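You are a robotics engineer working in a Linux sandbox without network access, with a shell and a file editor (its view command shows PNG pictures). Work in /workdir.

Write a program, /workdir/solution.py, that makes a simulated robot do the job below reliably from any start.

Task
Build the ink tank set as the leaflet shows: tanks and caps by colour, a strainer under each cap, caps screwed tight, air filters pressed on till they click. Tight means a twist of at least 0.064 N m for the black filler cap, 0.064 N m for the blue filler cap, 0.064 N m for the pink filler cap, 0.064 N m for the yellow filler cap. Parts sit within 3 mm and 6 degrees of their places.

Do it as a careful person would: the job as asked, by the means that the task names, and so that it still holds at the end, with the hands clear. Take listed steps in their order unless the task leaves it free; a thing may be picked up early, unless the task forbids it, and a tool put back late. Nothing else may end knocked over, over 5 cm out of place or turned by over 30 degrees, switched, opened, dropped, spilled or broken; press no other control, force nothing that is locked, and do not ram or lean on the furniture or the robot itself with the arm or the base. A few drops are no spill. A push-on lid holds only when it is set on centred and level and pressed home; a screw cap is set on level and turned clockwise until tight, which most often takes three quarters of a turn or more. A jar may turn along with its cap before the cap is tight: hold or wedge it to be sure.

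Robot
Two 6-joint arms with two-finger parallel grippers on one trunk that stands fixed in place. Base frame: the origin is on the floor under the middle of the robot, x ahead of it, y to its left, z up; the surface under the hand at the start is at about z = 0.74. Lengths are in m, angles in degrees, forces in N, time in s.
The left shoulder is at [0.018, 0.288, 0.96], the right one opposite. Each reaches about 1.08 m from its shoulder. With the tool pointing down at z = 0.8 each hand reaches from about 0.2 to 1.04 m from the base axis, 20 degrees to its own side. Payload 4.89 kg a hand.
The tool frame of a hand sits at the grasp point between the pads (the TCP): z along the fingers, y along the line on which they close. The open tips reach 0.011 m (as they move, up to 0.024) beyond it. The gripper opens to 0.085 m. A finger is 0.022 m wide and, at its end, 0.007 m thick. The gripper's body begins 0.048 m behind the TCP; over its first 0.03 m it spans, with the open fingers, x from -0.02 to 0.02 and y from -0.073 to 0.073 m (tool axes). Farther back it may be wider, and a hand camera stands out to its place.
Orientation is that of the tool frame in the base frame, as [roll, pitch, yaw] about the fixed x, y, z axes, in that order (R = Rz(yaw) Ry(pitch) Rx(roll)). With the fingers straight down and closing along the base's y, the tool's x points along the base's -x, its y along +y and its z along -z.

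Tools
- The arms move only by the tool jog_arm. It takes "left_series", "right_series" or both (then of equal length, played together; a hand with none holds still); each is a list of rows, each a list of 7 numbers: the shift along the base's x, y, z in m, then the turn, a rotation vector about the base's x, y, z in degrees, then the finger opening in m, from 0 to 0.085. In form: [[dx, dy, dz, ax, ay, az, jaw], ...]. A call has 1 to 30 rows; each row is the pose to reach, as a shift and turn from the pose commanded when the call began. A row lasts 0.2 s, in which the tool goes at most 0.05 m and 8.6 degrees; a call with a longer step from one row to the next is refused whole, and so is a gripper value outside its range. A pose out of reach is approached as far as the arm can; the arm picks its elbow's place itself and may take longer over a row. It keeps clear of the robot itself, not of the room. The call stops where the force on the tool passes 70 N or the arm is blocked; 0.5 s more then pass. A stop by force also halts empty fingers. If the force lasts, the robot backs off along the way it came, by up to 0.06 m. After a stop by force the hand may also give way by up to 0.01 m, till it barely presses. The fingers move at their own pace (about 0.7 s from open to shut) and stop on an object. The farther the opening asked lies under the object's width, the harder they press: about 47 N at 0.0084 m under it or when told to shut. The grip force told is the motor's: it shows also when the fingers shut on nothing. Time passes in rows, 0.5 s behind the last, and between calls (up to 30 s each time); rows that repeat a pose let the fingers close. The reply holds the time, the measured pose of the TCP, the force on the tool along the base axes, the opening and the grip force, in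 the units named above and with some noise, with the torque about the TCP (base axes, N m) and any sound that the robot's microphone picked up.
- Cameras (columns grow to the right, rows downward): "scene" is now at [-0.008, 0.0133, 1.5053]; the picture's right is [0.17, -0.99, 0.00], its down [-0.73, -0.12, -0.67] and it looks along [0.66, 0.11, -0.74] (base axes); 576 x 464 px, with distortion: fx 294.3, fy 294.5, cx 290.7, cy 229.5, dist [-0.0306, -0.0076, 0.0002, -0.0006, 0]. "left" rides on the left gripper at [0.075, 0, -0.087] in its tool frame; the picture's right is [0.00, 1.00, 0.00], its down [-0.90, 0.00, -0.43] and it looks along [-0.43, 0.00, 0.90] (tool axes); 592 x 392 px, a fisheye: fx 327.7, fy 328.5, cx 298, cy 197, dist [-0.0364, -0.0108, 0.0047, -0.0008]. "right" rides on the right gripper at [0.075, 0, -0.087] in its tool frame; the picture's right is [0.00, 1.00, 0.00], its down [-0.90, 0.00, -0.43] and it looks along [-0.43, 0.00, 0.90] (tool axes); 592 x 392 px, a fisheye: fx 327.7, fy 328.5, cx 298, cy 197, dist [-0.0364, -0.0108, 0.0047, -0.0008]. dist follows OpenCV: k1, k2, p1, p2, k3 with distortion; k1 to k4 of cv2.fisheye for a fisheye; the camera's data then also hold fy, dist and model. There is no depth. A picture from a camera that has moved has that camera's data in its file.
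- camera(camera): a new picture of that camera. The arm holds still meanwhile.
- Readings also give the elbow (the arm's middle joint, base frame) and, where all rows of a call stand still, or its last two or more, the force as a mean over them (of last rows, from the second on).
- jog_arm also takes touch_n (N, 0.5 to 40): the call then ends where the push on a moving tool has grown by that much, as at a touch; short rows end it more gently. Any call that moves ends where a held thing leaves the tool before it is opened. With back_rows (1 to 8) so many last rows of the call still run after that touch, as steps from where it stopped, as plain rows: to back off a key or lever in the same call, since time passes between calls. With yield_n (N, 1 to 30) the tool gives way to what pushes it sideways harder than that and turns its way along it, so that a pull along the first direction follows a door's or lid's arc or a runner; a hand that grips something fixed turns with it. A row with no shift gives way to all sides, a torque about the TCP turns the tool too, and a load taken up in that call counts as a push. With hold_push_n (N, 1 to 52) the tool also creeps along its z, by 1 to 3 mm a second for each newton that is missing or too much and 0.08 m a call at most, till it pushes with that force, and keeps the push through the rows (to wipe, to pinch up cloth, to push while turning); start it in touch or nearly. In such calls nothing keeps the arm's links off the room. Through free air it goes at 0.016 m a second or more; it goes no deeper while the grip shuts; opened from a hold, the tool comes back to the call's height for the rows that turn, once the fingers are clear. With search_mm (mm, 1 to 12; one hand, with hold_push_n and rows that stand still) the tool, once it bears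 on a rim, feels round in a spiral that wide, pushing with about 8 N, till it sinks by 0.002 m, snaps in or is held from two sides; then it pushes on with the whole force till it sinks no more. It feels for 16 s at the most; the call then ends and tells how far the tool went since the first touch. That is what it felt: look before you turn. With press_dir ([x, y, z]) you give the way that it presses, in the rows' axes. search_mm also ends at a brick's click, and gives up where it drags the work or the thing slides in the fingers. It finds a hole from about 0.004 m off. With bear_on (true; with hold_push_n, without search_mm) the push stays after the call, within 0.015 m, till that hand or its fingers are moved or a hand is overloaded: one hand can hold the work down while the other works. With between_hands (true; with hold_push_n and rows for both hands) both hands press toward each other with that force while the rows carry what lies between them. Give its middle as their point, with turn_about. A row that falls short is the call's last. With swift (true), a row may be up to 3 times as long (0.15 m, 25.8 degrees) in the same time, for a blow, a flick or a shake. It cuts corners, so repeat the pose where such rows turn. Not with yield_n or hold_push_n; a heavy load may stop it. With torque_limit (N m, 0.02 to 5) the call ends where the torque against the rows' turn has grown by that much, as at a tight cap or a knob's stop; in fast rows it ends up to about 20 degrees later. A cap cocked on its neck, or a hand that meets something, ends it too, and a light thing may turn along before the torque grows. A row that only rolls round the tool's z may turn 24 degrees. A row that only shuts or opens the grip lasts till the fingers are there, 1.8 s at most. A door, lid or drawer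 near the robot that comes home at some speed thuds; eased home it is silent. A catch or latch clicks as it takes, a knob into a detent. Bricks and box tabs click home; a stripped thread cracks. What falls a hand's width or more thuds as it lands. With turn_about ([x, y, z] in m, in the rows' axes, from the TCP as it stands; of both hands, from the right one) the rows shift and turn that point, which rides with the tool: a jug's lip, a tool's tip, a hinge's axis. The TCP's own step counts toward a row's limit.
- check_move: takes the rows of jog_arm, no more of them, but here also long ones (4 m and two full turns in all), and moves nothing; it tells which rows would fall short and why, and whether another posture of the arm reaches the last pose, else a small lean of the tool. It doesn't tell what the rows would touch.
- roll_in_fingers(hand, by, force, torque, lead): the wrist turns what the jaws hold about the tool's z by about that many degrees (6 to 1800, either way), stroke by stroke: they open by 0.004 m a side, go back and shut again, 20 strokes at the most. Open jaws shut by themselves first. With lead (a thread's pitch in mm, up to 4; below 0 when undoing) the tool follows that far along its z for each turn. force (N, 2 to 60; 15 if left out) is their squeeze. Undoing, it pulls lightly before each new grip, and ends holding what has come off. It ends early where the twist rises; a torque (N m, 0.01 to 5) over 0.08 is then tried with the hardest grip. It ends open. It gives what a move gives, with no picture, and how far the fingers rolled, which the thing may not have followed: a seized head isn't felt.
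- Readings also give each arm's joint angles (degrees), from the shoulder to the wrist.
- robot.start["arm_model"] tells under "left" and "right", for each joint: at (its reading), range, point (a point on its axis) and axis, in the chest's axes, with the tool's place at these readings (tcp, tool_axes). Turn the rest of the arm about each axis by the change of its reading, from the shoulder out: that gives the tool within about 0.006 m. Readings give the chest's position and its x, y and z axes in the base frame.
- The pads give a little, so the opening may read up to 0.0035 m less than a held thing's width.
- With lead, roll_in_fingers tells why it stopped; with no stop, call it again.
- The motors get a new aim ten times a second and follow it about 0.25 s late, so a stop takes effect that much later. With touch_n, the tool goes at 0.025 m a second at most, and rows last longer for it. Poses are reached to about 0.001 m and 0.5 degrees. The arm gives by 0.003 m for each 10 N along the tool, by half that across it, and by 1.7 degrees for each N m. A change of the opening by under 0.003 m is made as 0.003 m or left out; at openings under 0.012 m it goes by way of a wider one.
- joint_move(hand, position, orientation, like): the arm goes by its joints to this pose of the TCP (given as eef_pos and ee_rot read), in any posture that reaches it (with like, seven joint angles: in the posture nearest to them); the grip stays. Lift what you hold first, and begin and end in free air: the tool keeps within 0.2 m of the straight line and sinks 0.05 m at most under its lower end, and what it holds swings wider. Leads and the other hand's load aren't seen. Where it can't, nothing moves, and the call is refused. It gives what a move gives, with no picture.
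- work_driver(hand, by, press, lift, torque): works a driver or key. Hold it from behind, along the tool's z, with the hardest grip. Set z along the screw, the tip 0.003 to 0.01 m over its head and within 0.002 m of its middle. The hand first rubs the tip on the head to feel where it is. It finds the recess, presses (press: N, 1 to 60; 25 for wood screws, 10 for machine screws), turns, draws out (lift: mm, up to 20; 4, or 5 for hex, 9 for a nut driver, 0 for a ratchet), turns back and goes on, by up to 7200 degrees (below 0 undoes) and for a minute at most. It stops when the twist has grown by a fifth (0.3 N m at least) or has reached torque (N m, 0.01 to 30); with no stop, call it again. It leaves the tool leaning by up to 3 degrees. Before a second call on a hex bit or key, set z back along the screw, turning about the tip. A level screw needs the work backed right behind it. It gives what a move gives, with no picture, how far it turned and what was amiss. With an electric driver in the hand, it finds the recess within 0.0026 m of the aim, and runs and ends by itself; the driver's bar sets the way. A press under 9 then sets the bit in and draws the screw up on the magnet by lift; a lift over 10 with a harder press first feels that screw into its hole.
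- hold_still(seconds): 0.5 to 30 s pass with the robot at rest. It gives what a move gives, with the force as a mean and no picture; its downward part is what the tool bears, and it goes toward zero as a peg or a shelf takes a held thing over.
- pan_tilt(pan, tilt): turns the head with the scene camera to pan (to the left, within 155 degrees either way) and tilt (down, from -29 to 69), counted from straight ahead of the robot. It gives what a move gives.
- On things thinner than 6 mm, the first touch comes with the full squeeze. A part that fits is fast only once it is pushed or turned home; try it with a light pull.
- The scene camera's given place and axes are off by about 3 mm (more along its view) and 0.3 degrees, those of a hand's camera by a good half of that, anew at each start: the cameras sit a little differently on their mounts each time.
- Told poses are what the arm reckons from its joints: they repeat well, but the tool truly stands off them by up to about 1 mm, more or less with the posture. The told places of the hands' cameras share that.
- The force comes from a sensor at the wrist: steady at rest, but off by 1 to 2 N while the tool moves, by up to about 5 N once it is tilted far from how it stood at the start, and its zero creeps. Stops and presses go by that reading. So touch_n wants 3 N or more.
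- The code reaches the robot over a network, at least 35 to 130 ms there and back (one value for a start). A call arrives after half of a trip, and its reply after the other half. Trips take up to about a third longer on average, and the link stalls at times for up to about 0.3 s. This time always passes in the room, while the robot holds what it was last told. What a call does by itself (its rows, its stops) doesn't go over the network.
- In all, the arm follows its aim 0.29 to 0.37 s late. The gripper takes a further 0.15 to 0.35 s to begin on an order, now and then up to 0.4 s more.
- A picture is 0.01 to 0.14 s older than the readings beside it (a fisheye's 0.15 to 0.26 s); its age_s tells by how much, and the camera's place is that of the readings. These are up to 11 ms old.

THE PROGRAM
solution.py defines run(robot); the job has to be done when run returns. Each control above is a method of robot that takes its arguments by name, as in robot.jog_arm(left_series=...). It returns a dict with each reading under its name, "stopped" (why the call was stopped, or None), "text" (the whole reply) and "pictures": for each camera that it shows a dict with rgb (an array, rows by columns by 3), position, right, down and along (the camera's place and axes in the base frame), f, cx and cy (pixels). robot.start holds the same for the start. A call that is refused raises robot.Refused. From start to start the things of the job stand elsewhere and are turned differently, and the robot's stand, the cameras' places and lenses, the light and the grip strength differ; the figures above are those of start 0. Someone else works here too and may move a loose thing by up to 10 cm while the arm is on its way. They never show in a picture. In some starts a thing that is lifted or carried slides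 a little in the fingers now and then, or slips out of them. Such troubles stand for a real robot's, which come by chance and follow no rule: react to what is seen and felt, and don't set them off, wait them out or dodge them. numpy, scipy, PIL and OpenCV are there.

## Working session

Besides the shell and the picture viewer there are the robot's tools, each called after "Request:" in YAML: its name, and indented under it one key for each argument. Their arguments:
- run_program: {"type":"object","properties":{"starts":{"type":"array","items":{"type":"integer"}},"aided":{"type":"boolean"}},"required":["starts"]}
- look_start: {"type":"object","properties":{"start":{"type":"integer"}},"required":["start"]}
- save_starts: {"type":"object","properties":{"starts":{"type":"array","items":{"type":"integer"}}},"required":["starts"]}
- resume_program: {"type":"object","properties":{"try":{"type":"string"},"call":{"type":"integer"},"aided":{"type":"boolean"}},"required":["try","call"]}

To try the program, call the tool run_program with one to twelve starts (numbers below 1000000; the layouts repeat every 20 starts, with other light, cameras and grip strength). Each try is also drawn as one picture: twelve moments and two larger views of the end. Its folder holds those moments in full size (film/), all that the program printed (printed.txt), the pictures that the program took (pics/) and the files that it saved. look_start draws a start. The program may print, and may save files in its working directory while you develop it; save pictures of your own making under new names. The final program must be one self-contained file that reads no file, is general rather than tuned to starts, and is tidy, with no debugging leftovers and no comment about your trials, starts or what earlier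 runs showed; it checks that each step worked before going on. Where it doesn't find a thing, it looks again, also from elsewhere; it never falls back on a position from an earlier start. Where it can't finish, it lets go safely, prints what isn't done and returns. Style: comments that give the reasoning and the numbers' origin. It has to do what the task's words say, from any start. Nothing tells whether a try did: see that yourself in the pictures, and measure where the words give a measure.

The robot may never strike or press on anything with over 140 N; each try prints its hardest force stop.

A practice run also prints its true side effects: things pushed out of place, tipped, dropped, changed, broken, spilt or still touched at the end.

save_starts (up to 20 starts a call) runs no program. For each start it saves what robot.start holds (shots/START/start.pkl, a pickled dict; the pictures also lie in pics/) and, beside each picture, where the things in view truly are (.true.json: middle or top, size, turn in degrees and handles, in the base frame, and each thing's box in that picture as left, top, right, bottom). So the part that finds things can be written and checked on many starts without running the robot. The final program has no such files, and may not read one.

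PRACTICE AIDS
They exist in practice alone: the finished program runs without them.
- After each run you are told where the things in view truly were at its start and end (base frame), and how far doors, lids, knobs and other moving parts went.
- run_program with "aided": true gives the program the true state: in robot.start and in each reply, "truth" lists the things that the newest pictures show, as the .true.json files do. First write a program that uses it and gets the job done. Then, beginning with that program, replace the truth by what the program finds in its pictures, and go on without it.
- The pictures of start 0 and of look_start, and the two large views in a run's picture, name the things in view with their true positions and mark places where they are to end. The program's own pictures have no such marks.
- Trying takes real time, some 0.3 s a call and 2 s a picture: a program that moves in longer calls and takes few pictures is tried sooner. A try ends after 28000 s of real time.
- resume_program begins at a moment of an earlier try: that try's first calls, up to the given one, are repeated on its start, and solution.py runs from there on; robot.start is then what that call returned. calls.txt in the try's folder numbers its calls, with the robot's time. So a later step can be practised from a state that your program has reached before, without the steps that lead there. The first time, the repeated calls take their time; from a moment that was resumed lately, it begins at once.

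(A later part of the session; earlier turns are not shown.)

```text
  #522 r1762 t1077 l insert n12 {'touch_n': 4} -> (697.1 205.1 862.1) y-91.0 l0.1 F[-0.2 -0.2  0.3] Tz0.000 w17.2/10.2 g36 ['stopped in row 7 (left hand)']
  #523 l cam look<look<insert r1763
  #524 r1766 t1079 l insert n3  -> (697.4 202.9 865.3) y-91.0 l0.1 F[-0.5  0.2 -0.6] Tz0.000 w17.2/10.2 g37 
  #525 r1770 t1081 l insert n12 {'touch_n': 4} -> (697.7 203.0 862.1) y-91.0 l0.1 F[-0.5 -0.1  0.1] Tz0.010 w17.2/10.2 g36 ['stopped in row 7 (left hand)']
  #526 l cam look<look<insert r1771
  #527 r1774 t1082 l insert n3  -> (698.0 205.3 865.4) y-91.0 l0.1 F[-1.  -0.9 -0.4] Tz0.000 w17.2/10.2 g36 
  #528 r1781 t1085 l insert n12 {'touch_n': 4} -> (698.6 205.3 856.4) y-91.0 l0.1 F[-0.7  0.2  0.4] Tz0.010 w17.2/10.2 g36 ['stopped in row 12 (left hand']
  #529 r1785 t1087 l set_jaw<let_go<insert n3  -> (698.6 205.3 856.4) y-91.0 l0.1 F[-0.4  0.3 -0.3] Tz0.010 w29.2/29.2 g0 
  #530 r1786 t1088 l rise<insert n2  -> (698.1 205.3 891.2) y-91.0 l0.1 F[-0.2 -0.3 -1.2] Tz-0.010 w29.2/29.2 g0 
>> feel ['left', '', ''] cpu 99
  #531 r1786 t1089 l travel<feel<click n2  -> (699.0 205.4 893.7) y-91.0 l0.1 F[-0.5 -0.2  0. ] Tz-0.010 w0.0/0.0 g36 
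  #532 r1788 t1091 l travel<feel<click n5 {'touch_n': 6} -> (699.0 205.5 878.1) y-91.0 l0.1 F[-0.2  0.4 -0.6] Tz0.020 w0.0/0.0 g37 
  #533 r1792 t1094 l feel<click n15 {'touch_n': 4} -> (699.1 205.2 868.8) y-91.0 l0.1 F[-0.2 -0.1  1. ] Tz0.020 w0.0/0.0 g36 ['stopped in row 12 (left hand']
  #534 r1799 t1096 l feel<click n5 {'hold_push_n': 18} -> (699.5 205.2 867.3) y-91.0 l0.1 F[-2.9  0.9 17.1] Tz0.020 w0.0/0.0 g38 ['heard: snap']
  #535 r1803 t1097 l rise<feel<click n2  -> (698.7 205.5 889.2) y-91.0 l0.1 F[-0.1 -0.1 -0.4] Tz-0.010 w0.0/0.0 g36 
    height -0.7
>> inspect ['left', 'air filter'] cpu 99
  #536 r1804 t1099 l travel<view_set<inspect n4  -> (698.4 184.8 892.2) y-91.0 l0.1 F[-0.3  0.3 -0.4] Tz0.010 w0.0/0.0 g37 
  #537 l cam look<look<view_set r1805
    fit confirm<sight<view_set 0.84/955 [ 0.14  0.12 -0.39  0.16 -0.14  0.07] (620.0 187.6 739.6) y-0.9 l0.2
    fit inspect 1.00/77 [-0.62 -0.14  0.18 -0.19 -0.04  0.  ] (698.3 205.3 824.2) y-0.9 l0.2
>> free_hands [] cpu 100
  #538 r1808 t1103 l withdraw n14  -> (469.6 600.4 1079.9) y-0.1 l0.3 F[-0.3  0.1 -0.3] Tz0.010 w0.0/0.0 g36 
  #539 r1809 t1104 r withdraw n2  -> (469.9 -599.8 1079.8) y0.1 l0.4 F[-0.2 -0.1  0.1] Tz0.010 w29.9/29.7 g0 
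END real 1809 cpu 100 calls 539

start 57: the program ran to its end; ended at 914 s after 460 calls; force stops 0; side effects: none; picture: runs/019_start57/film.png
truly, at the start (base frame, m): tank holder middle [0.56, 0.189, 0.754], turned 161.0 degrees; black ink tank middle [0.426, 0.434, 0.786], turned 2.0 degrees; ink strainer middle [0.599, 0.02, 0.752], turned 16.0 degrees; blue ink tank middle [0.508, 0.308, 0.786], turned -85.0 degrees; ink strainer middle [0.575, -0.044, 0.752], turned -6.0 degrees; pink ink tank middle [0.475, 0.534, 0.786], turned 138.0 degrees; ink strainer middle [0.646, -0.126, 0.752], turned -110.0 degrees; yellow ink tank middle [0.441, 0.338, 0.786], turned -7.0 degrees; ink strainer middle [0.589, -0.234, 0.752], turned 122.0 degrees; tank cover plate middle [0.627, 0.459, 0.754], turned -64.0 degrees; black filler cap middle [0.405, -0.126, 0.752], turned 62.0 degrees; air filter middle [0.494, 0.069, 0.75], turned 6.0 degrees; blue filler cap middle [0.43, -0.23, 0.752], turned -1.0 degrees; air filter middle [0.567, -0.128, 0.75], turned 109.0 degrees; pink filler cap middle [0.484, -0.023, 0.752], turned 56.0 degrees; air filter middle [0.546, -0.084, 0.75], turned -108.0 degrees
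truly, at the end (base frame, m): tank holder middle [0.561, 0.188, 0.754], turned 161.0 degrees; black ink tank middle [0.632, 0.154, 0.794], turned 161.0 degrees; blue ink tank middle [0.582, 0.171, 0.794], turned 161.0 degrees; pink ink tank middle [0.534, 0.188, 0.794], turned 161.0 degrees; yellow ink tank middle [0.484, 0.205, 0.794], turned 160.0 degrees; tank cover plate middle [0.557, 0.179, 0.82], turned 161.0 degrees; black filler cap middle [0.635, 0.164, 0.838], turned 178.0 degrees; air filter middle [0.626, 0.137, 0.834], turned 107.0 degrees; blue filler cap middle [0.585, 0.181, 0.838], turned 115.0 degrees; air filter middle [0.528, 0.171, 0.834], turned -119.0 degrees; pink filler cap middle [0.537, 0.199, 0.838], turned 158.0 degrees; air filter middle [0.576, 0.154, 0.834], turned -7.0 degrees; yellow filler cap middle [0.487, 0.215, 0.838], turned 44.0 degrees; air filter middle [0.478, 0.188, 0.834], turned 172.0 degrees; cover rest middle [0.627, 0.459, 0.746], turned -64.0 degrees
 (-0.0 0.5 31.6) [-0.1  0.  -0. ] ref (-0.6 0.5 32.4) [-0.1 -0.2  0. ]
>> insert ['left', 'air filter', '', 3] cpu 91
  #444 r1557 t888 l travel<view_set<insert n20  -> (479.2 191.6 900.0) y70.8 l0.1 F[-0.2 -0.3 -1.6] Tz0.010 w17.3/10.2 g28 
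  #445 l cam look<look<view_set r1558
    fit confirm<sight<view_set 0.81/841 [ 0.19  0.27  0.06  0.03  0.08 -0.03] (557.2 179.8 740.1) y160.9 l0.1
    fit insert 1.00/20 [ 0.85  0.72 -0.    0.    0.    0.  ] (482.5 204.9 748.0) y160.9 l0.0
  #446 r1560 t890 l travel<insert n2  -> (476.8 187.4 892.2) y70.7 l0.1 F[-0.7  0.6 -0.9] Tz0.010 w17.3/10.2 g28 
  #447 r1562 t892 l travel<insert n7 {'touch_n': 6} -> (477.2 187.5 867.0) y70.8 l0.1 F[-0.8  0.5 -0.5] Tz0.010 w17.3/10.2 g29 
  #448 r1569 t895 l insert n13 {'touch_n': 4} -> (477.5 187.5 856.7) y70.8 l0.1 F[-1.3 -0.2  0.9] Tz0.010 w17.3/10.2 g29 ['stopped in row 12 (left hand']
  #449 r1572 t896 l set_jaw<let_go<insert n3  -> (477.4 187.5 856.7) y70.8 l0.1 F[-1.3 -0.1 -0.2] Tz0.010 w29.3/29.3 g0 
  #450 r1573 t898 l rise<insert n2  -> (476.4 188.1 891.8) y70.8 l0.1 F[-1.2  0.2 -1.1] Tz-0.010 w29.3/29.3 g0 
>> feel ['left', '', ''] cpu 92
  #451 r1574 t900 l travel<feel<click n2  -> (476.5 187.2 893.7) y70.8 l0.1 F[-1.8  0.7 -1.2] Tz0.000 w0.0/0.0 g36 
  #452 r1575 t901 l travel<feel<click n5 {'touch_n': 6} -> (477.6 188.2 878.5) y70.8 l0.1 F[-0.9  0.4 -0.5] Tz0.010 w0.0/0.0 g35 
  #453 r1581 t904 l feel<click n15 {'touch_n': 4} -> (477.5 187.7 868.3) y70.8 l0.1 F[-0.9  0.6 -0.1] Tz0.020 w0.0/0.0 g38 ['stopped in row 12 (left hand']
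  #454 r1587 t906 l feel<click n5 {'hold_push_n': 18} -> (477.5 187.4 866.6) y70.8 l0.3 F[-2.3  2.5 16.4] Tz0.030 w0.0/0.0 g38 ['heard: snap']
  #455 r1590 t907 l rise<feel<click n2  -> (476.4 187.4 889.7) y70.8 l0.1 F[-0.7  0.1 -1.5] Tz0.010 w0.0/0.0 g36 
    height -1.4
>> inspect ['left', 'air filter'] cpu 92
  #456 r1591 t909 l travel<view_set<inspect n4  -> (483.8 206.6 892.1) y71.3 l0.1 F[-1.2  0.3 -1.1] Tz0.000 w0.0/0.0 g36 
  #457 l cam look<look<view_set r1592
    fit confirm<sight<view_set 0.82/956 [-0.04  0.51  0.06  0.18  0.04  0.12] (557.1 179.3 740.1) y161.0 l0.2
    fit inspect 0.97/76 [-0.09 -0.33  0.72 -0.14  0.09  0.  ] (477.1 187.2 824.7) y161.0 l0.2
>> free_hands [] cpu 92
  #458 r1595 t912 l withdraw n12  -> (469.8 600.2 1080.6) y-0.1 l0.3 F[-1.  -0.4 -1.7] Tz-0.010 w0.0/0.0 g36 
  #459 r1596 t914 r withdraw n2  -> (470.4 -599.9 1080.2) y-0.1 l0.4 F[ 1.2  0.3 -0.2] Tz-0.020 w85.2/85.0 g0 
END real 1596 cpu 92 calls 459

start 58: the program ran to its end; ended at 984 s after 493 calls; force stops 0; side effects: none; picture: runs/019_start58/film.png
truly, at the start (base frame, m): tank holder middle [0.611, 0.121, 0.754], turned -18.0 degrees; black ink tank middle [0.527, 0.535, 0.786], turned -90.0 degrees; ink strainer middle [0.63, 0.018, 0.752], turned 108.0 degrees; blue ink tank middle [0.586, 0.306, 0.786], turned 40.0 degrees; ink strainer middle [0.769, 0.046, 0.752], turned 88.0 degrees; pink ink tank middle [0.636, 0.618, 0.786], turned -21.0 degrees; ink strainer middle [0.73, -0.116, 0.753], turned -90.0 degrees; yellow ink tank middle [0.613, 0.466, 0.786], turned 42.0 degrees; ink strainer middle [0.783, -0.24, 0.752], turned -100.0 degrees; tank cover plate middle [0.714, 0.426, 0.754], turned -96.0 degrees; black filler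 cap middle [0.48, -0.012, 0.752], turned 89.0 degrees; air filter middle [0.467, 0.028, 0.75], turned 1.0 degrees; blue filler cap middle [0.635, -0.202, 0.752], turned -120.0 degrees; air filter middle [0.66, -0.061, 0.75], turned -149.0 degrees; pink filler cap middle [0.575, -0.074, 0.752], turned 85.0 degrees; air filter middle [0.559, -0.033, 0.75], turned -95.0 degrees
truly, at the end (base frame, m): tank holder middle [0.611, 0.12, 0.754], turned -18.0 degrees; black ink tank middle [0.54, 0.153, 0.794], turned -17.0 degrees; blue ink tank middle [0.589, 0.137, 0.794], turned -18.0 degrees; pink ink tank middle [0.639, 0.12, 0.794], turned -18.0 degrees; yellow ink tank middle [0.688, 0.105, 0.794], turned -17.0 degrees; tank cover plate middle [0.614, 0.129, 0.82], turned -18.0 degrees; black filler cap middle [0.536, 0.142, 0.838], turned -154.0 degrees; air filter middle [0.545, 0.17, 0.834], turned 105.0 degrees; blue filler cap middle [0.586, 0.127, 0.838], turned -2.0 degrees; air filter middle [0.694, 0.122, 0.834], turned -46.0 degrees; pink filler cap middle [0.636, 0.11, 0.838], turned -175.0 degrees; air filter middle [0.595, 0.154, 0.834], turned 8.0 degrees; yellow filler cap middle [0.685, 0.095, 0.838], turned 7.0 degrees; air filter middle [0.645, 0.138, 0.834], turned 107.0 degrees; cover rest middle [0.713, 0.425, 0.746], turned -95.0 degrees
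.0) y-17.6 l0.2
    fit insert 0.85/20 [ 0.92 -0.21 -0.    0.    0.    0.  ] (688.5 105.0 748.0) y-17.6 l0.0
  #476 r1632 t955 l travel<insert n2  -> (694.7 122.2 892.4) y72.4 l0.2 F[-0.3  0.6  0. ] Tz0.000 w17.3/10.2 g32 
  #477 r1635 t957 l travel<insert n7 {'touch_n': 6} -> (694.5 121.9 867.2) y72.4 l0.2 F[-0.1  0.1  0.4] Tz0.000 w17.3/10.2 g32 
  #478 r1641 t961 l insert n13 {'touch_n': 4} -> (694.6 121.9 857.3) y72.4 l0.2 F[-0.5  0.5  1.1] Tz0.020 w17.3/10.2 g32 ['stopped in row 13 (left hand']
  #479 r1644 t962 l set_jaw<let_go<insert n3  -> (694.6 121.9 857.3) y72.4 l0.2 F[-0.3  0.5  0.1] Tz0.010 w29.3/29.3 g0 
  #480 r1645 t963 l rise<insert n2  -> (694.7 121.9 891.8) y72.4 l0.2 F[-0.2  0.6  0. ] Tz-0.030 w29.3/29.3 g0 
>> feel ['left', '', ''] cpu 96
  #481 r1646 t965 l travel<feel<click n2  -> (694.3 122.0 894.1) y72.4 l0.2 F[-0.7  0.2 -0.1] Tz-0.020 w0.0/0.0 g33 
  #482 r1647 t967 l travel<feel<click n5 {'touch_n': 6} -> (693.5 121.7 877.9) y72.4 l0.2 F[-0.1  0.4  0.5] Tz0.000 w0.0/0.0 g33 
  #483 r1653 t970 l feel<click n15 {'touch_n': 4} -> (694.1 121.7 868.5) y72.4 l0.2 F[-0.4  0.3  1.2] Tz0.000 w0.0/0.0 g33 ['stopped in row 12 (left hand']
  #484 r1660 t971 l feel<click n5 {'hold_push_n': 18} -> (694.9 121.8 867.7) y72.4 l0.4 F[-3.   1.8 19.4] Tz0.000 w0.0/0.0 g33 
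  #485 r1667 t973 l feel<click n5 {'hold_push_n': 28} -> (694.5 122.0 867.4) y72.4 l0.7 F[-2.4  0.6 26.6] Tz-0.010 w0.0/0.0 g33 
  #486 r1675 t975 l feel<click n5 {'hold_push_n': 38} -> (694.5 122.3 866.6) y72.4 l1.0 F[-4.3  2.3 38.1] Tz0.000 w0.0/0.0 g33 ['heard: snap']
  #487 r1679 t976 l rise<feel<click n2  -> (692.6 122.5 884.5) y72.4 l0.2 F[-0.4  0.3 -0.1] Tz-0.010 w0.0/0.0 g32 
  #488 r1680 t977 l rise<feel<click n1  -> (694.7 122.8 892.9) y72.4 l1.1 F[-0.4  0.5  0.3] Tz-0.020 w0.0/0.0 g32 
    height -1.4
>> inspect ['left', 'air filter'] cpu 96
  #489 r1681 t979 l travel<view_set<inspect n4  -> (700.2 140.8 892.0) y72.4 l0.1 F[-0.4 -0.1  0.4] Tz0.000 w0.0/0.0 g32 
  #490 l cam look<look<view_set r1682
    fit confirm<sight<view_set 0.70/1210 [-0.18 -0.06  0.07 -0.16  0.03 -0.04] (613.2 129.1 740.1) y-17.7 l0.2
    fit inspect 0.92/76 [-1.09  0.11 -0.01 -0.05 -0.05  0.  ] (693.0 122.1 824.0) y-17.7 l0.1
>> free_hands [] cpu 97
  #491 r1686 t983 l withdraw n15  -> (470.2 600.5 1080.4) y-0.0 l0.4 F[-0.4  0.5  0.4] Tz0.000 w0.0/0.0 g33 
  #492 r1686 t984 r withdraw n2  -> (470.2 -600.2 1080.1) y-0.0 l0.3 F[ 0.2 -0.6 -0.6] Tz-0.020 w32.4/31.9 g0 
END real 1686 cpu 97 calls 492

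start 59: the program ran to its end; ended at 903 s after 466 calls; force stops 0; side effects: none; picture: runs/019_start59/film.png
truly, at the start (base frame, m): tank holder middle [0.664, 0.254, 0.754], turned -98.0 degrees; black ink tank middle [0.514, 0.444, 0.786], turned -131.0 degrees; ink strainer middle [0.605, 0.086, 0.752], turned 50.0 degrees; blue ink tank middle [0.538, 0.233, 0.786], turned 5.0 degrees; ink strainer middle [0.684, 0.002, 0.752], turned -92.0 degrees; pink ink tank middle [0.579, 0.601, 0.786], turned 44.0 degrees; ink strainer middle [0.696, -0.109, 0.752], turned 38.0 degrees; yellow ink tank middle [0.497, 0.343, 0.786], turned -36.0 degrees; ink strainer middle [0.636, -0.193, 0.752], turned 129.0 degrees; tank cover plate middle [0.733, 0.501, 0.754], turned -95.0 degrees; black filler cap middle [0.473, -0.09, 0.752], turned -87.0 degrees; air filter middle [0.661, 0.111, 0.75], turned -44.0 degrees; blue filler cap middle [0.485, -0.24, 0.752], turned -167.0 degrees; air filter middle [0.512, 0.052, 0.75], turned 139.0 degrees; pink filler cap middle [0.471, 0.118, 0.752], turned -20.0 degrees; air filter middle [0.516, -0.123, 0.75], turned -8.0 degrees
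truly, at the end (base frame, m): tank holder middle [0.664, 0.254, 0.754], turned -98.0 degrees; black ink tank middle [0.684, 0.33, 0.794], turned -98.0 degrees; blue ink tank middle [0.676, 0.279, 0.794], turned -99.0 degrees; pink ink tank middle [0.669, 0.227, 0.794], turned -98.0 degrees; yellow ink tank middle [0.661, 0.175, 0.794], turned -98.0 degrees; tank cover plate middle [0.673, 0.252, 0.82], turned -99.0 degrees; black filler cap middle [0.673, 0.331, 0.838], turned -50.0 degrees; air filter middle [0.694, 0.276, 0.834], turned -128.0 degrees; blue filler cap middle [0.665, 0.28, 0.838], turned -130.0 degrees; air filter middle [0.702, 0.327, 0.834], turned 160.0 degrees; pink filler cap middle [0.658, 0.229, 0.838], turned -2.0 degrees; air filter middle [0.687, 0.225, 0.834], turned 28.0 degrees; yellow filler cap middle [0.651, 0.177, 0.838], turned -34.0 degrees; air filter middle [0.679, 0.173, 0.834], turned 26.0 degrees; cover rest middle [0.733, 0.501, 0.746], turned -95.0 degrees
 #449 l cam look<look<view_set r1544
    fit confirm<sight<view_set 0.79/1215 [-0.3  -0.27 -0.52 -0.11 -0.06 -0.01] (671.8 253.3 739.5) y-98.5 l0.1
    fit insert 1.00/20 [ 0.16  0.16 -0.    0.    0.    0.  ] (660.4 176.0 748.0) y-98.5 l0.0
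  #450 r1546 t876 l travel<insert n2  -> (678.5 172.8 892.5) y-8.5 l0.3 F[-0.6  0.9 -0.5] Tz0.010 w17.6/10.2 g34 
  #451 r1548 t878 l travel<insert n7 {'touch_n': 6} -> (677.7 172.5 866.2) y-8.5 l0.3 F[-1.   1.1 -0.2] Tz0.040 w17.6/10.2 g34 
  #452 r1556 t882 l insert n13 {'touch_n': 4} -> (678.0 172.9 856.7) y-8.5 l0.3 F[-0.7  1.1  0.7] Tz0.020 w17.6/10.2 g34 ['stopped in row 12 (left hand']
  #453 r1561 t883 l set_jaw<let_go<insert n3  -> (678.0 172.9 856.7) y-8.5 l0.3 F[-0.8  1.1 -0.2] Tz0.030 w30.0/29.6 g0 
  #454 r1562 t884 l rise<insert n2  -> (678.0 172.8 892.5) y-8.5 l0.3 F[-0.2  1.1 -0.9] Tz-0.010 w30.0/29.6 g0 
>> feel ['left', '', ''] cpu 97
  #455 r1563 t886 l travel<feel<click n2  -> (678.0 173.9 892.9) y-8.5 l0.3 F[-0.5  0.8 -1. ] Tz-0.020 w0.0/0.0 g36 
  #456 r1564 t887 l travel<feel<click n5 {'touch_n': 6} -> (677.8 173.8 878.2) y-8.5 l0.3 F[-0.7  1.2 -0.8] Tz0.000 w0.0/0.0 g36 
  #457 r1569 t890 l feel<click n15 {'touch_n': 4} -> (678.1 173.7 868.9) y-8.5 l0.3 F[-0.6  1.   0.5] Tz0.020 w0.0/0.0 g35 ['stopped in row 12 (left hand']
  #458 r1575 t892 l feel<click n5 {'hold_push_n': 18} -> (679.0 173.5 868.2) y-8.5 l0.6 F[-2.7  1.6 18.1] Tz0.020 w0.0/0.0 g35 
  #459 r1582 t894 l feel<click n5 {'hold_push_n': 28} -> (679.0 173.7 867.0) y-8.5 l0.6 F[-3.5  1.4 26.6] Tz0.030 w0.0/0.0 g34 ['heard: snap']
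  #460 r1585 t895 l rise<feel<click n2  -> (677.7 174.5 887.0) y-8.5 l0.1 F[-0.6  1.  -1. ] Tz0.010 w0.0/0.0 g36 
  #461 r1586 t896 l rise<feel<click n1  -> (679.2 173.5 891.3) y-8.5 l0.1 F[-0.3  0.9 -0.6] Tz0.000 w0.0/0.0 g36 
    height -1.0
>> inspect ['left', 'air filter'] cpu 97
  #462 r1587 t897 l travel<view_set<inspect n4  -> (697.7 170.3 891.9) y-8.5 l0.1 F[-0.7  1.2 -0.4] Tz0.020 w0.0/0.0 g35 
  #463 l cam look<look<view_set r1588
    fit confirm<sight<view_set 0.77/1198 [ 0.11  0.34 -0.44 -0.15  0.12  0.19] (672.1 253.1 739.6) y-98.3 l0.2
    fit inspect 0.89/71 [ 0.06 -0.09 -0.34 -0.01 -0.08  0.  ] (678.5 173.2 823.7) y-98.3 l0.1
>> free_hands [] cpu 98
  #464 r1592 t901 l withdraw n15  -> (469.8 600.3 1080.0) y-0.1 l0.2 F[-0.6  1.3 -0.6] Tz0.010 w0.0/0.0 g36 
  #465 r1593 t903 r withdraw n2  -> (470.3 -599.1 1080.2) y0.0 l0.1 F[-0.5 -0.5 -0.4] Tz-0.010 w85.1/85.0 g0 
END real 1593 cpu 98 calls 465

start 60: the program ran to its end; ended at 989 s after 486 calls; force stops 0; side effects: none; picture: runs/019_start60/film.png
truly, at the start (base frame, m): tank holder middle [0.678, 0.155, 0.754], turned -84.0 degrees; black ink tank middle [0.63, 0.548, 0.786], turned 97.0 degrees; ink strainer middle [0.781, -0.078, 0.752], turned 9.0 degrees; blue ink tank middle [0.606, 0.433, 0.786], turned 88.0 degrees; ink strainer middle [0.73, -0.121, 0.752], turned 31.0 degrees; pink ink tank middle [0.796, 0.602, 0.786], turned 67.0 degrees; ink strainer middle [0.692, -0.19, 0.752], turned 135.0 degrees; yellow ink tank middle [0.694, 0.378, 0.786], turned 11.0 degrees; ink strainer middle [0.646, -0.17, 0.752], turned -168.0 degrees; tank cover plate middle [0.814, 0.429, 0.754], turned -97.0 degrees; black filler cap middle [0.658, 0.007, 0.752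], turned 28.0 degrees; air filter middle [0.787, 0.068, 0.75], turned -91.0 degrees; blue filler cap middle [0.601, -0.275, 0.752], turned -45.0 degrees; air filter middle [0.809, 0.007, 0.75], turned 83.0 degrees; pink filler cap middle [0.562, 0.015, 0.752], turned -165.0 degrees; air filter middle [0.653, -0.07, 0.75], turned 175.0 degrees
truly, at the end (base frame, m): tank holder middle [0.678, 0.156, 0.754], turned -84.0 degrees; black ink tank middle [0.678, 0.234, 0.794], turned -85.0 degrees; blue ink tank middle [0.684, 0.182, 0.794], turned -84.0 degrees; pink ink tank middle [0.69, 0.13, 0.794], turned -84.0 degrees; yellow ink tank middle [0.696, 0.079, 0.794], turned -84.0 degrees; tank cover plate middle [0.687, 0.156, 0.82], turned -84.0 degrees; black filler cap middle [0.668, 0.233, 0.838], turned 108.0 degrees; air filter middle [0.702, 0.184, 0.834], turned -39.0 degrees; blue filler cap middle [0.673, 0.181, 0.838], turned 11.0 degrees; air filter middle [0.708, 0.132, 0.834], turned 105.0 degrees; pink filler cap middle [0.679, 0.129, 0.838], turned -130.0 degrees; air filter middle [0.696, 0.236, 0.834], turned -148.0 degrees; yellow filler cap middle [0.685, 0.077, 0.838], turned -15.0 degrees; air filter middle [0.714, 0.08, 0.834], turned 20.0 degrees
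Tz-0.020 w17.7/10.2 g36 
  #469 l cam look<look<view_set r1683
    fit confirm<sight<view_set 0.81/1208 [-0.23 -0.07 -0.29 -0.08 -0.02  0.07] (686.5 156.3 739.7) y-83.8 l0.1
    fit insert 0.95/20 [0.59 0.66 0.   0.   0.   0.  ] (695.7 78.3 748.0) y-83.8 l0.0
  #470 r1685 t962 l travel<insert n2  -> (713.5 80.3 891.7) y6.0 l0.5 F[-0.4 -0.7 -0.4] Tz-0.010 w17.7/10.2 g36 
  #471 r1687 t964 l travel<insert n7 {'touch_n': 6} -> (712.9 80.0 865.6) y6.0 l0.4 F[-0.3 -1.  -0.8] Tz0.000 w17.7/10.2 g36 
  #472 r1695 t967 l insert n13 {'touch_n': 4} -> (713.3 80.1 856.0) y6.3 l0.3 F[-0.9  0.   0.8] Tz0.010 w17.7/10.2 g36 ['stopped in row 12 (left hand']
  #473 r1698 t969 l set_jaw<let_go<insert n3  -> (713.3 80.0 856.0) y6.3 l0.3 F[-0.8 -0.2  0. ] Tz0.000 w29.9/29.7 g0 
  #474 r1699 t970 l rise<insert n2  -> (713.3 80.1 892.6) y6.3 l0.3 F[-0.3  0.  -1.1] Tz-0.020 w29.9/29.7 g0 
>> feel ['left', '', ''] cpu 100
  #475 r1700 t971 l travel<feel<click n2  -> (713.4 79.9 893.8) y6.3 l0.2 F[-0.8 -0.3 -1.1] Tz-0.020 w0.0/0.0 g31 
  #476 r1701 t973 l travel<feel<click n5 {'touch_n': 6} -> (713.2 79.7 878.2) y6.3 l0.2 F[ 0.2 -0.8 -0.5] Tz0.000 w0.0/0.0 g31 
  #477 r1706 t976 l feel<click n15 {'touch_n': 4} -> (713.5 80.4 869.3) y6.3 l0.2 F[-0.8 -0.9  0.5] Tz0.010 w0.0/0.0 g31 ['stopped in row 12 (left hand']
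  #478 r1712 t978 l feel<click n5 {'hold_push_n': 18} -> (714.4 79.7 868.4) y6.4 l0.4 F[-1.4  0.5 18.1] Tz0.010 w0.0/0.0 g27 
  #479 r1718 t979 l feel<click n5 {'hold_push_n': 28} -> (714.7 80.0 867.2) y6.4 l0.5 F[-3.1  1.9 28.8] Tz0.020 w0.0/0.0 g28 ['heard: snap']
  #480 r1721 t980 l rise<feel<click n2  -> (713.4 80.6 886.1) y6.3 l0.2 F[-0.5 -1.2 -0.8] Tz-0.020 w0.0/0.0 g31 
  #481 r1722 t982 l rise<feel<click n1  -> (714.8 80.7 892.7) y6.3 l0.2 F[-0.6 -1.  -1.1] Tz-0.020 w0.0/0.0 g30 
    height -0.8
>> inspect ['left', 'air filter'] cpu 100
  #482 r1723 t983 l travel<view_set<inspect n4  -> (733.5 82.1 892.1) y6.3 l0.2 F[-0.8 -1.1 -0.8] Tz-0.010 w0.0/0.0 g31 
  #483 l cam look<look<view_set r1724
    fit confirm<sight<view_set 0.77/1199 [-0.1   0.01 -0.19 -0.01  0.08 -0.05] (686.5 156.4 739.8) y-83.8 l0.1
    fit inspect 0.96/74 [ 0.05 -0.51  0.44 -0.08 -0.14  0.  ] (713.2 80.2 824.4) y-83.8 l0.2
>> free_hands [] cpu 101
  #484 r1728 t988 l withdraw n17  -> (469.7 600.0 1080.3) y-0.1 l0.5 F[-0.4 -1.3 -1.2] Tz-0.020 w0.0/0.0 g31 
  #485 r1728 t989 r withdraw n2  -> (470.0 -600.6 1079.7) y0.1 l0.0 F[ 0.2  0.4 -0.4] Tz0.000 w29.9/29.7 g0 
END real 1728 cpu 101 calls 485

start 61: the program ran to its end; ended at 1010 s after 513 calls; force stops 0; side effects: none; picture: runs/019_start61/film.png
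truly, at the start (base frame, m): tank holder middle [0.593, 0.131, 0.754], turned 108.0 degrees; black ink tank middle [0.461, 0.421, 0.786], turned 46.0 degrees; ink strainer middle [0.58, -0.029, 0.752], turned 110.0 degrees; blue ink tank middle [0.399, 0.173, 0.786], turned -176.0 degrees; ink strainer middle [0.7, -0.078, 0.752], turned 113.0 degrees; pink ink tank middle [0.46, 0.536, 0.786], turned -133.0 degrees; ink strainer middle [0.63, -0.216, 0.753], turned -90.0 degrees; yellow ink tank middle [0.389, 0.276, 0.786], turned 50.0 degrees; ink strainer middle [0.7, -0.161, 0.752], turned 5.0 degrees; tank cover plate middle [0.636, 0.409, 0.754], turned -85.0 degrees; black filler cap middle [0.362, -0.163, 0.752], turned -24.0 degrees; air filter middle [0.58, -0.075, 0.75], turned 48.0 degrees; blue filler cap middle [0.394, -0.302, 0.752], turned -83.0 degrees; air filter middle [0.538, -0.039, 0.75], turned 163.0 degrees; pink filler cap middle [0.427, 0.011, 0.752], turned -174.0 degrees; air filter middle [0.449, -0.18, 0.75], turned 136.0 degrees
truly, at the end (base frame, m): tank holder middle [0.593, 0.131, 0.754], turned 108.0 degrees; black ink tank middle [0.609, 0.054, 0.794], turned 108.0 degrees; blue ink tank middle [0.592, 0.104, 0.794], turned 108.0 degrees; pink ink tank middle [0.576, 0.153, 0.794], turned 108.0 degrees; yellow ink tank middle [0.56, 0.203, 0.794], turned 108.0 degrees; tank cover plate middle [0.584, 0.128, 0.82], turned 108.0 degrees; black filler cap middle [0.62, 0.058, 0.838], turned 40.0 degrees; air filter middle [0.559, 0.148, 0.834], turned 97.0 degrees; blue filler cap middle [0.603, 0.107, 0.838], turned -10.0 degrees; air filter middle [0.592, 0.049, 0.834], turned -164.0 degrees; pink filler cap middle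 [0.587, 0.157, 0.838], turned -122.0 degrees; air filter middle [0.575, 0.098, 0.834], turned -161.0 degrees; yellow filler cap middle [0.571, 0.206, 0.838], turned 17.0 degrees; air filter middle [0.543, 0.197, 0.834], turned -1.0 degrees; cover rest middle [0.636, 0.409, 0.746], turned -85.0 degrees
28 
  #496 l cam look<look<view_set r1637
    fit confirm<sight<view_set 0.83/842 [ 0.31 -0.42 -0.36 -0.2   0.08  0.05] (585.3 128.9 739.6) y108.5 l0.2
    fit insert 0.50/20 [-0.27  0.35 -0.    0.    0.    0.  ] (560.4 202.5 748.0) y108.5 l0.0
  #497 r1639 t984 l travel<insert n2  -> (543.9 197.4 892.5) y18.4 l0.2 F[0.  0.6 0.8] Tz0.000 w17.5/10.2 g28 
  #498 r1641 t986 l travel<insert n7 {'touch_n': 6} -> (543.8 197.2 866.7) y18.5 l0.2 F[0.1 0.4 0.4] Tz-0.010 w17.5/10.2 g28 
  #499 r1648 t989 l insert n13 {'touch_n': 4} -> (544.0 197.2 857.0) y18.5 l0.2 F[0.2 0.5 1.3] Tz-0.010 w17.5/10.2 g29 ['stopped in row 11 (left hand']
  #500 r1651 t991 l set_jaw<let_go<insert n3  -> (544.0 197.2 857.0) y18.5 l0.2 F[0.2 0.6 1. ] Tz-0.010 w29.3/29.5 g0 
  #501 r1651 t992 l rise<insert n2  -> (543.5 197.0 891.8) y18.5 l0.2 F[-0.2  1.   0.2] Tz-0.030 w29.3/29.5 g0 
>> feel ['left', '', ''] cpu 91
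  #502 r1652 t993 l travel<feel<click n2  -> (543.4 197.0 893.5) y18.5 l0.3 F[-0.3  0.3 -0.2] Tz-0.020 w0.0/0.0 g35 
  #503 r1654 t995 l travel<feel<click n5 {'touch_n': 6} -> (544.0 197.2 877.9) y18.5 l0.3 F[-0.2  0.6  0.7] Tz0.000 w0.0/0.0 g35 
  #504 r1658 t998 l feel<click n15 {'touch_n': 4} -> (543.9 197.2 868.9) y18.5 l0.3 F[0.3 0.5 1.2] Tz0.000 w0.0/0.0 g35 ['stopped in row 10 (left hand']
  #505 r1665 t999 l feel<click n5 {'hold_push_n': 18} -> (544.3 197.4 868.2) y18.5 l0.4 F[-2.9 -0.2 19.6] Tz0.010 w0.0/0.0 g36 
  #506 r1671 t1001 l feel<click n5 {'hold_push_n': 28} -> (544.1 197.1 867.2) y18.5 l0.5 F[-3.8  0.2 27.4] Tz0.020 w0.0/0.0 g36 ['heard: snap']
  #507 r1675 t1002 l rise<feel<click n2  -> (543.0 197.6 889.2) y18.5 l0.3 F[ 0.   0.9 -0.2] Tz-0.010 w0.0/0.0 g35 
  #508 r1676 t1003 l rise<feel<click n1  -> (545.3 197.2 892.4) y18.5 l0.3 F[-0.1  0.8 -0.2] Tz-0.010 w0.0/0.0 g35 
    height -0.8
>> inspect ['left', 'air filter'] cpu 91
  #509 r1677 t1005 l travel<view_set<inspect n4  -> (562.7 203.8 892.4) y18.5 l0.2 F[-0.3  0.   0.2] Tz-0.020 w0.0/0.0 g35 
  #510 l cam look<look<view_set r1678
    fit confirm<sight<view_set 0.83/960 [-0.1   0.08 -0.29 -0.19  0.12 -0.03] (585.3 128.7 739.7) y108.4 l0.2
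    fit inspect 0.97/77 [ 0.35  0.69 -0.01 -0.11 -0.01  0.  ] (543.2 197.3 824.0) y108.4 l0.1
>> free_hands [] cpu 92
  #511 r1681 t1008 l withdraw n12  -> (469.8 599.8 1080.9) y-0.2 l0.2 F[-0.2  0.4 -0.6] Tz-0.020 w0.0/0.0 g35 
  #512 r1682 t1010 r withdraw n2  -> (469.9 -600.2 1080.2) y0.3 l0.1 F[ 0.5 -0.8 -0.3] Tz0.010 w40.3/40.3 g0 
END real 1682 cpu 92 calls 512

start 62: the program ran to its end; ended at 945 s after 483 calls; force stops 0; side effects: none; picture: runs/019_start62/film.png
truly, at the start (base frame, m): tank holder middle [0.607, 0.163, 0.754], turned -172.0 degrees; black ink tank middle [0.547, 0.522, 0.786], turned 175.0 degrees; ink strainer middle [0.776, 0.005, 0.752], turned 127.0 degrees; blue ink tank middle [0.47, 0.37, 0.786], turned 5.0 degrees; ink strainer middle [0.764, -0.088, 0.752], turned -145.0 degrees; pink ink tank middle [0.444, 0.701, 0.786], turned -75.0 degrees; ink strainer middle [0.735, -0.144, 0.752], turned -158.0 degrees; yellow ink tank middle [0.553, 0.422, 0.786], turned 41.0 degrees; ink strainer middle [0.617, -0.34, 0.752], turned -164.0 degrees; tank cover plate middle [0.721, 0.404, 0.754], turned -112.0 degrees; black filler cap middle [0.574, -0.036, 0.752], turned -82.0 degrees; air filter middle [0.707, 0.04, 0.75], turned 19.0 degrees; blue filler cap middle [0.419, -0.201, 0.752], turned 159.0 degrees; air filter middle [0.612, -0.13, 0.75], turned -85.0 degrees; pink filler cap middle [0.481, -0.108, 0.752], turned -173.0 degrees; air filter middle [0.621, -0.174, 0.75], turned -99.0 degrees
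truly, at the end (base frame, m): tank holder middle [0.607, 0.163, 0.754], turned -173.0 degrees; black ink tank middle [0.687, 0.163, 0.794], turned -173.0 degrees; blue ink tank middle [0.634, 0.157, 0.794], turned -172.0 degrees; pink ink tank middle [0.583, 0.15, 0.794], turned -173.0 degrees; yellow ink tank middle [0.531, 0.143, 0.794], turned -173.0 degrees; tank cover plate middle [0.608, 0.153, 0.82], turned -172.0 degrees; black filler cap middle [0.685, 0.174, 0.838], turned -126.0 degrees; air filter middle [0.689, 0.146, 0.834], turned -57.0 degrees; blue filler cap middle [0.633, 0.167, 0.838], turned 122.0 degrees; air filter middle [0.637, 0.139, 0.834], turned -122.0 degrees; pink filler cap middle [0.582, 0.161, 0.838], turned 154.0 degrees; air filter middle [0.585, 0.132, 0.834], turned -151.0 degrees; yellow filler cap middle [0.53, 0.154, 0.838], turned -79.0 degrees; air filter middle [0.534, 0.125, 0.834], turned 18.0 degrees
ok<look<view_set r1561
    fit confirm<sight<view_set 0.86/1211 [-0.43 -0.14 -0.18 -0.04  0.13 -0.04] (608.9 154.3 739.8) y-172.2 l0.1
    fit insert 0.85/20 [ 0.66 -0.18 -0.    0.    0.    0.  ] (530.9 143.8 748.0) y-172.2 l0.0
  #467 r1563 t919 l travel<insert n2  -> (533.7 126.4 892.5) y-82.1 l0.1 F[-0.1  0.3 -0.2] Tz0.060 w17.2/10.2 g28 
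  #468 r1565 t921 l travel<insert n7 {'touch_n': 6} -> (532.8 126.0 866.7) y-82.1 l0.1 F[ 0.1  0.4 -0.5] Tz0.050 w17.2/10.2 g28 
  #469 r1572 t924 l insert n13 {'touch_n': 4} -> (533.1 126.0 856.9) y-82.1 l0.1 F[-0.6 -0.7 -0.2] Tz0.050 w17.2/10.2 g28 ['stopped in row 11 (left hand']
  #470 r1576 t926 l set_jaw<let_go<insert n3  -> (533.1 126.0 856.9) y-82.1 l0.1 F[-0.4 -0.5 -1. ] Tz0.050 w29.2/29.2 g0 
  #471 r1577 t926 l rise<insert n2  -> (533.2 125.7 891.9) y-82.1 l0.1 F[-0.2  0.  -0.9] Tz0.050 w29.2/29.2 g0 
>> feel ['left', '', ''] cpu 90
  #472 r1578 t928 l travel<feel<click n2  -> (533.4 125.7 893.7) y-82.1 l0.1 F[ 0.2 -0.2 -0.8] Tz0.030 w0.0/0.0 g28 
  #473 r1579 t929 l travel<feel<click n5 {'touch_n': 6} -> (533.3 125.8 878.1) y-82.1 l0.1 F[-0.5 -0.3 -1. ] Tz0.050 w0.0/0.0 g28 
  #474 r1585 t932 l feel<click n15 {'touch_n': 4} -> (533.7 125.6 869.0) y-82.1 l0.0 F[-0.4 -0.3  0.5] Tz0.020 w0.0/0.0 g28 ['stopped in row 12 (left hand']
  #475 r1592 t934 l feel<click n5 {'hold_push_n': 18} -> (534.6 125.3 868.2) y-82.1 l0.4 F[-0.5 -1.  18.1] Tz0.050 w0.0/0.0 g28 
  #476 r1598 t936 l feel<click n5 {'hold_push_n': 28} -> (534.8 125.1 866.9) y-82.1 l0.5 F[-3.  -0.1 26.9] Tz0.070 w0.0/0.0 g28 ['heard: snap']
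  #477 r1601 t937 l rise<feel<click n2  -> (533.1 125.9 888.1) y-82.1 l0.1 F[-0.6  0.4 -0.5] Tz0.010 w0.0/0.0 g29 
  #478 r1602 t938 l rise<feel<click n1  -> (534.3 125.2 892.5) y-82.1 l0.1 F[-0.2 -0.1 -0.5] Tz0.010 w0.0/0.0 g28 
    height -1.1
>> inspect ['left', 'air filter'] cpu 90
  #479 r1603 t939 l travel<view_set<inspect n4  -> (536.5 106.4 891.5) y-82.6 l0.0 F[-0.1  0.2 -0.2] Tz0.040 w0.0/0.0 g28 
  #480 l cam look<look<view_set r1603
    fit confirm<sight<view_set 0.79/1209 [ 0.29 -0.35  0.08 -0.21  0.15  0.08] (608.6 154.6 740.1) y-172.2 l0.3
    fit inspect 0.91/76 [-0.42  0.35  0.02 -0.01 -0.06  0.  ] (533.4 126.0 824.0) y-172.2 l0.1
>> free_hands [] cpu 91
  #481 r1607 t944 l withdraw n15  -> (470.4 600.3 1079.9) y-0.1 l0.5 F[-0.2  0.1 -1.2] Tz0.050 w0.0/0.0 g27 
  #482 r1608 t945 r withdraw n2  -> (470.0 -599.8 1079.6) y0.2 l0.4 F[-0.1  0.5 -0.7] Tz0.010 w31.9/32.4 g0 
END real 1608 cpu 91 calls 482

start 63: the program ran to its end; ended at 154 s after 54 calls; force stops 0; side effects: none; picture: runs/019_start63/film.png
truly, at the start (base frame, m): tank holder middle [0.811, 0.201, 0.754], turned 54.0 degrees; black ink tank middle [0.661, 0.513, 0.786], turned 101.0 degrees; ink strainer middle [0.884, -0.002, 0.752], turned -11.0 degrees; blue ink tank middle [0.661, 0.393, 0.786], turned 97.0 degrees; ink strainer middle [0.759, -0.141, 0.752], turned 10.0 degrees; pink ink tank middle [0.614, 0.599, 0.786], turned 151.0 degrees; ink strainer middle [0.71, -0.153, 0.752], turned -23.0 degrees; yellow ink tank middle [0.757, 0.462, 0.786], turned -73.0 degrees; ink strainer middle [0.892, -0.151, 0.752], turned 158.0 degrees; tank cover plate middle [0.88, 0.436, 0.754], turned -88.0 degrees; black filler cap middle [0.766, 0.034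, 0.752], turned 114.0 degrees; air filter middle [0.637, 0.098, 0.75], turned 147.0 degrees; blue filler cap middle [0.624, -0.139, 0.752], turned 60.0 degrees; air filter middle [0.683, -0.05, 0.75], turned 27.0 degrees; pink filler cap middle [0.605, -0.034, 0.752], turned -27.0 degrees; air filter middle [0.69, -0.211, 0.75], turned 148.0 degrees
truly, at the end (base frame, m): tank holder middle [0.811, 0.201, 0.754], turned 54.0 degrees; black ink tank middle [0.729, 0.507, 0.768], turned 99.0 degrees; ink strainer middle [0.884, -0.002, 0.752], turned -11.0 degrees; blue ink tank middle [0.661, 0.393, 0.786], turned 97.0 degrees; ink strainer middle [0.759, -0.141, 0.752], turned 10.0 degrees; pink ink tank middle [0.614, 0.599, 0.786], turned 151.0 degrees; ink strainer middle [0.71, -0.153, 0.752], turned -23.0 degrees; yellow ink tank middle [0.757, 0.462, 0.786], turned -73.0 degrees; ink strainer middle [0.892, -0.151, 0.752], turned 158.0 degrees; tank cover plate middle [0.88, 0.436, 0.754], turned -88.0 degrees; black filler cap middle [0.766, 0.034, 0.752], turned 114.0 degrees; air filter middle [0.637, 0.098, 0.75], turned 147.0 degrees; blue filler cap middle [0.624, -0.139, 0.752], turned 60.0 degrees; air filter middle [0.683, -0.05, 0.75], turned 27.0 degrees; pink filler cap middle [0.605, -0.034, 0.752], turned -27.0 degrees; air filter middle [0.69, -0.211, 0.75], turned 148.0 degrees
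pu 87
    at black tank (683.7 499.7 768.0) y98.6 l90.0
>> relocate ['black tank'] cpu 93
Again, since no hand can get at the black tank
>> free_hands [] cpu 94
>> find ['black tank'] cpu 94
  #44 r503 t117 l travel<find<fetch n4  -> (683.5 499.6 1000.0) y19.6 l15.0 F[ 1.5 -0.7  0.4] Tz-0.040 w85.1/85.0 g0 
  #45 l cam look<look<find r505
>> locate [''] cpu 94
    at black tank (683.8 500.3 768.0) y98.2 l90.0
>> relocate ['black tank'] cpu 100
Again, since no hand can get at the black tank
>> free_hands [] cpu 101
>> find ['black tank'] cpu 101
  #46 r517 t126 l travel<find<fetch n4  -> (683.6 500.7 999.9) y19.6 l15.0 F[ 1.4 -0.9  1.3] Tz-0.050 w85.1/85.0 g0 
  #47 l cam look<look<find r519
>> locate [''] cpu 101
    at black tank (683.9 499.9 768.0) y98.7 l90.0
>> relocate ['black tank'] cpu 108
Again, since no hand can get at the black tank
>> free_hands [] cpu 109
>> find ['black tank'] cpu 109
  #48 r531 t135 l travel<find<fetch n4  -> (683.9 499.7 999.9) y19.6 l15.0 F[ 1.8 -0.5  0.1] Tz-0.020 w85.1/85.0 g0 
  #49 l cam look<look<find r533
>> locate [''] cpu 109
    at black tank (684.1 500.6 768.0) y98.1 l90.0
>> relocate ['black tank'] cpu 115
Again, since no hand can get at the black tank
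>> free_hands [] cpu 116
>> find ['black tank'] cpu 116
  #50 r547 t144 l travel<find<fetch n4  -> (684.4 500.6 999.8) y19.6 l15.0 F[ 0.8 -0.4  0.3] Tz-0.010 w85.1/85.0 g0 
  #51 l cam look<look<find r548
>> locate [''] cpu 116
    at black tank (683.8 500.0 768.0) y98.4 l90.0
>> relocate ['black tank'] cpu 122
Again, since no hand can get at the black tank
Stopped: no hand can get at the black tank
Not done: black tank in the black bay
Not done: blue tank in the blue bay
Not done: pink tank in the pink bay
Not done: yellow tank in the yellow bay
Not done: cover plate 
Not done: strainer in the black bay
Not done: strainer in the blue bay
Not done: strainer in the pink bay
Not done: strainer in the yellow bay
Not done: black cap in the black bay
Not done: blue cap in the blue bay
Not done: pink cap in the pink bay
Not done: yellow cap in the yellow bay
Not done: air filter in the black bay
Not done: air filter in the blue bay
Not done: air filter in the pink bay
Not done: air filter in the yellow bay
>> free_hands [] cpu 123
  #52 r560 t153 l withdraw n8  -> (469.7 600.1 1079.5) y-0.1 l0.3 F[ 1.1  0.8 -0.2] Tz0.000 w85.1/85.0 g0 
  #53 r561 t154 r withdraw n2  -> (470.2 -600.1 1080.2) y0.0 l0.4 F[ 0.2 -0.2  0. ] Tz0.010 w85.1/85.0 g0 
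END real 561 cpu 123 calls 53

start 64: the program ran to its end; ended at 1021 s after 498 calls; force stops 0; side effects: none; picture: runs/019_start64/film.png
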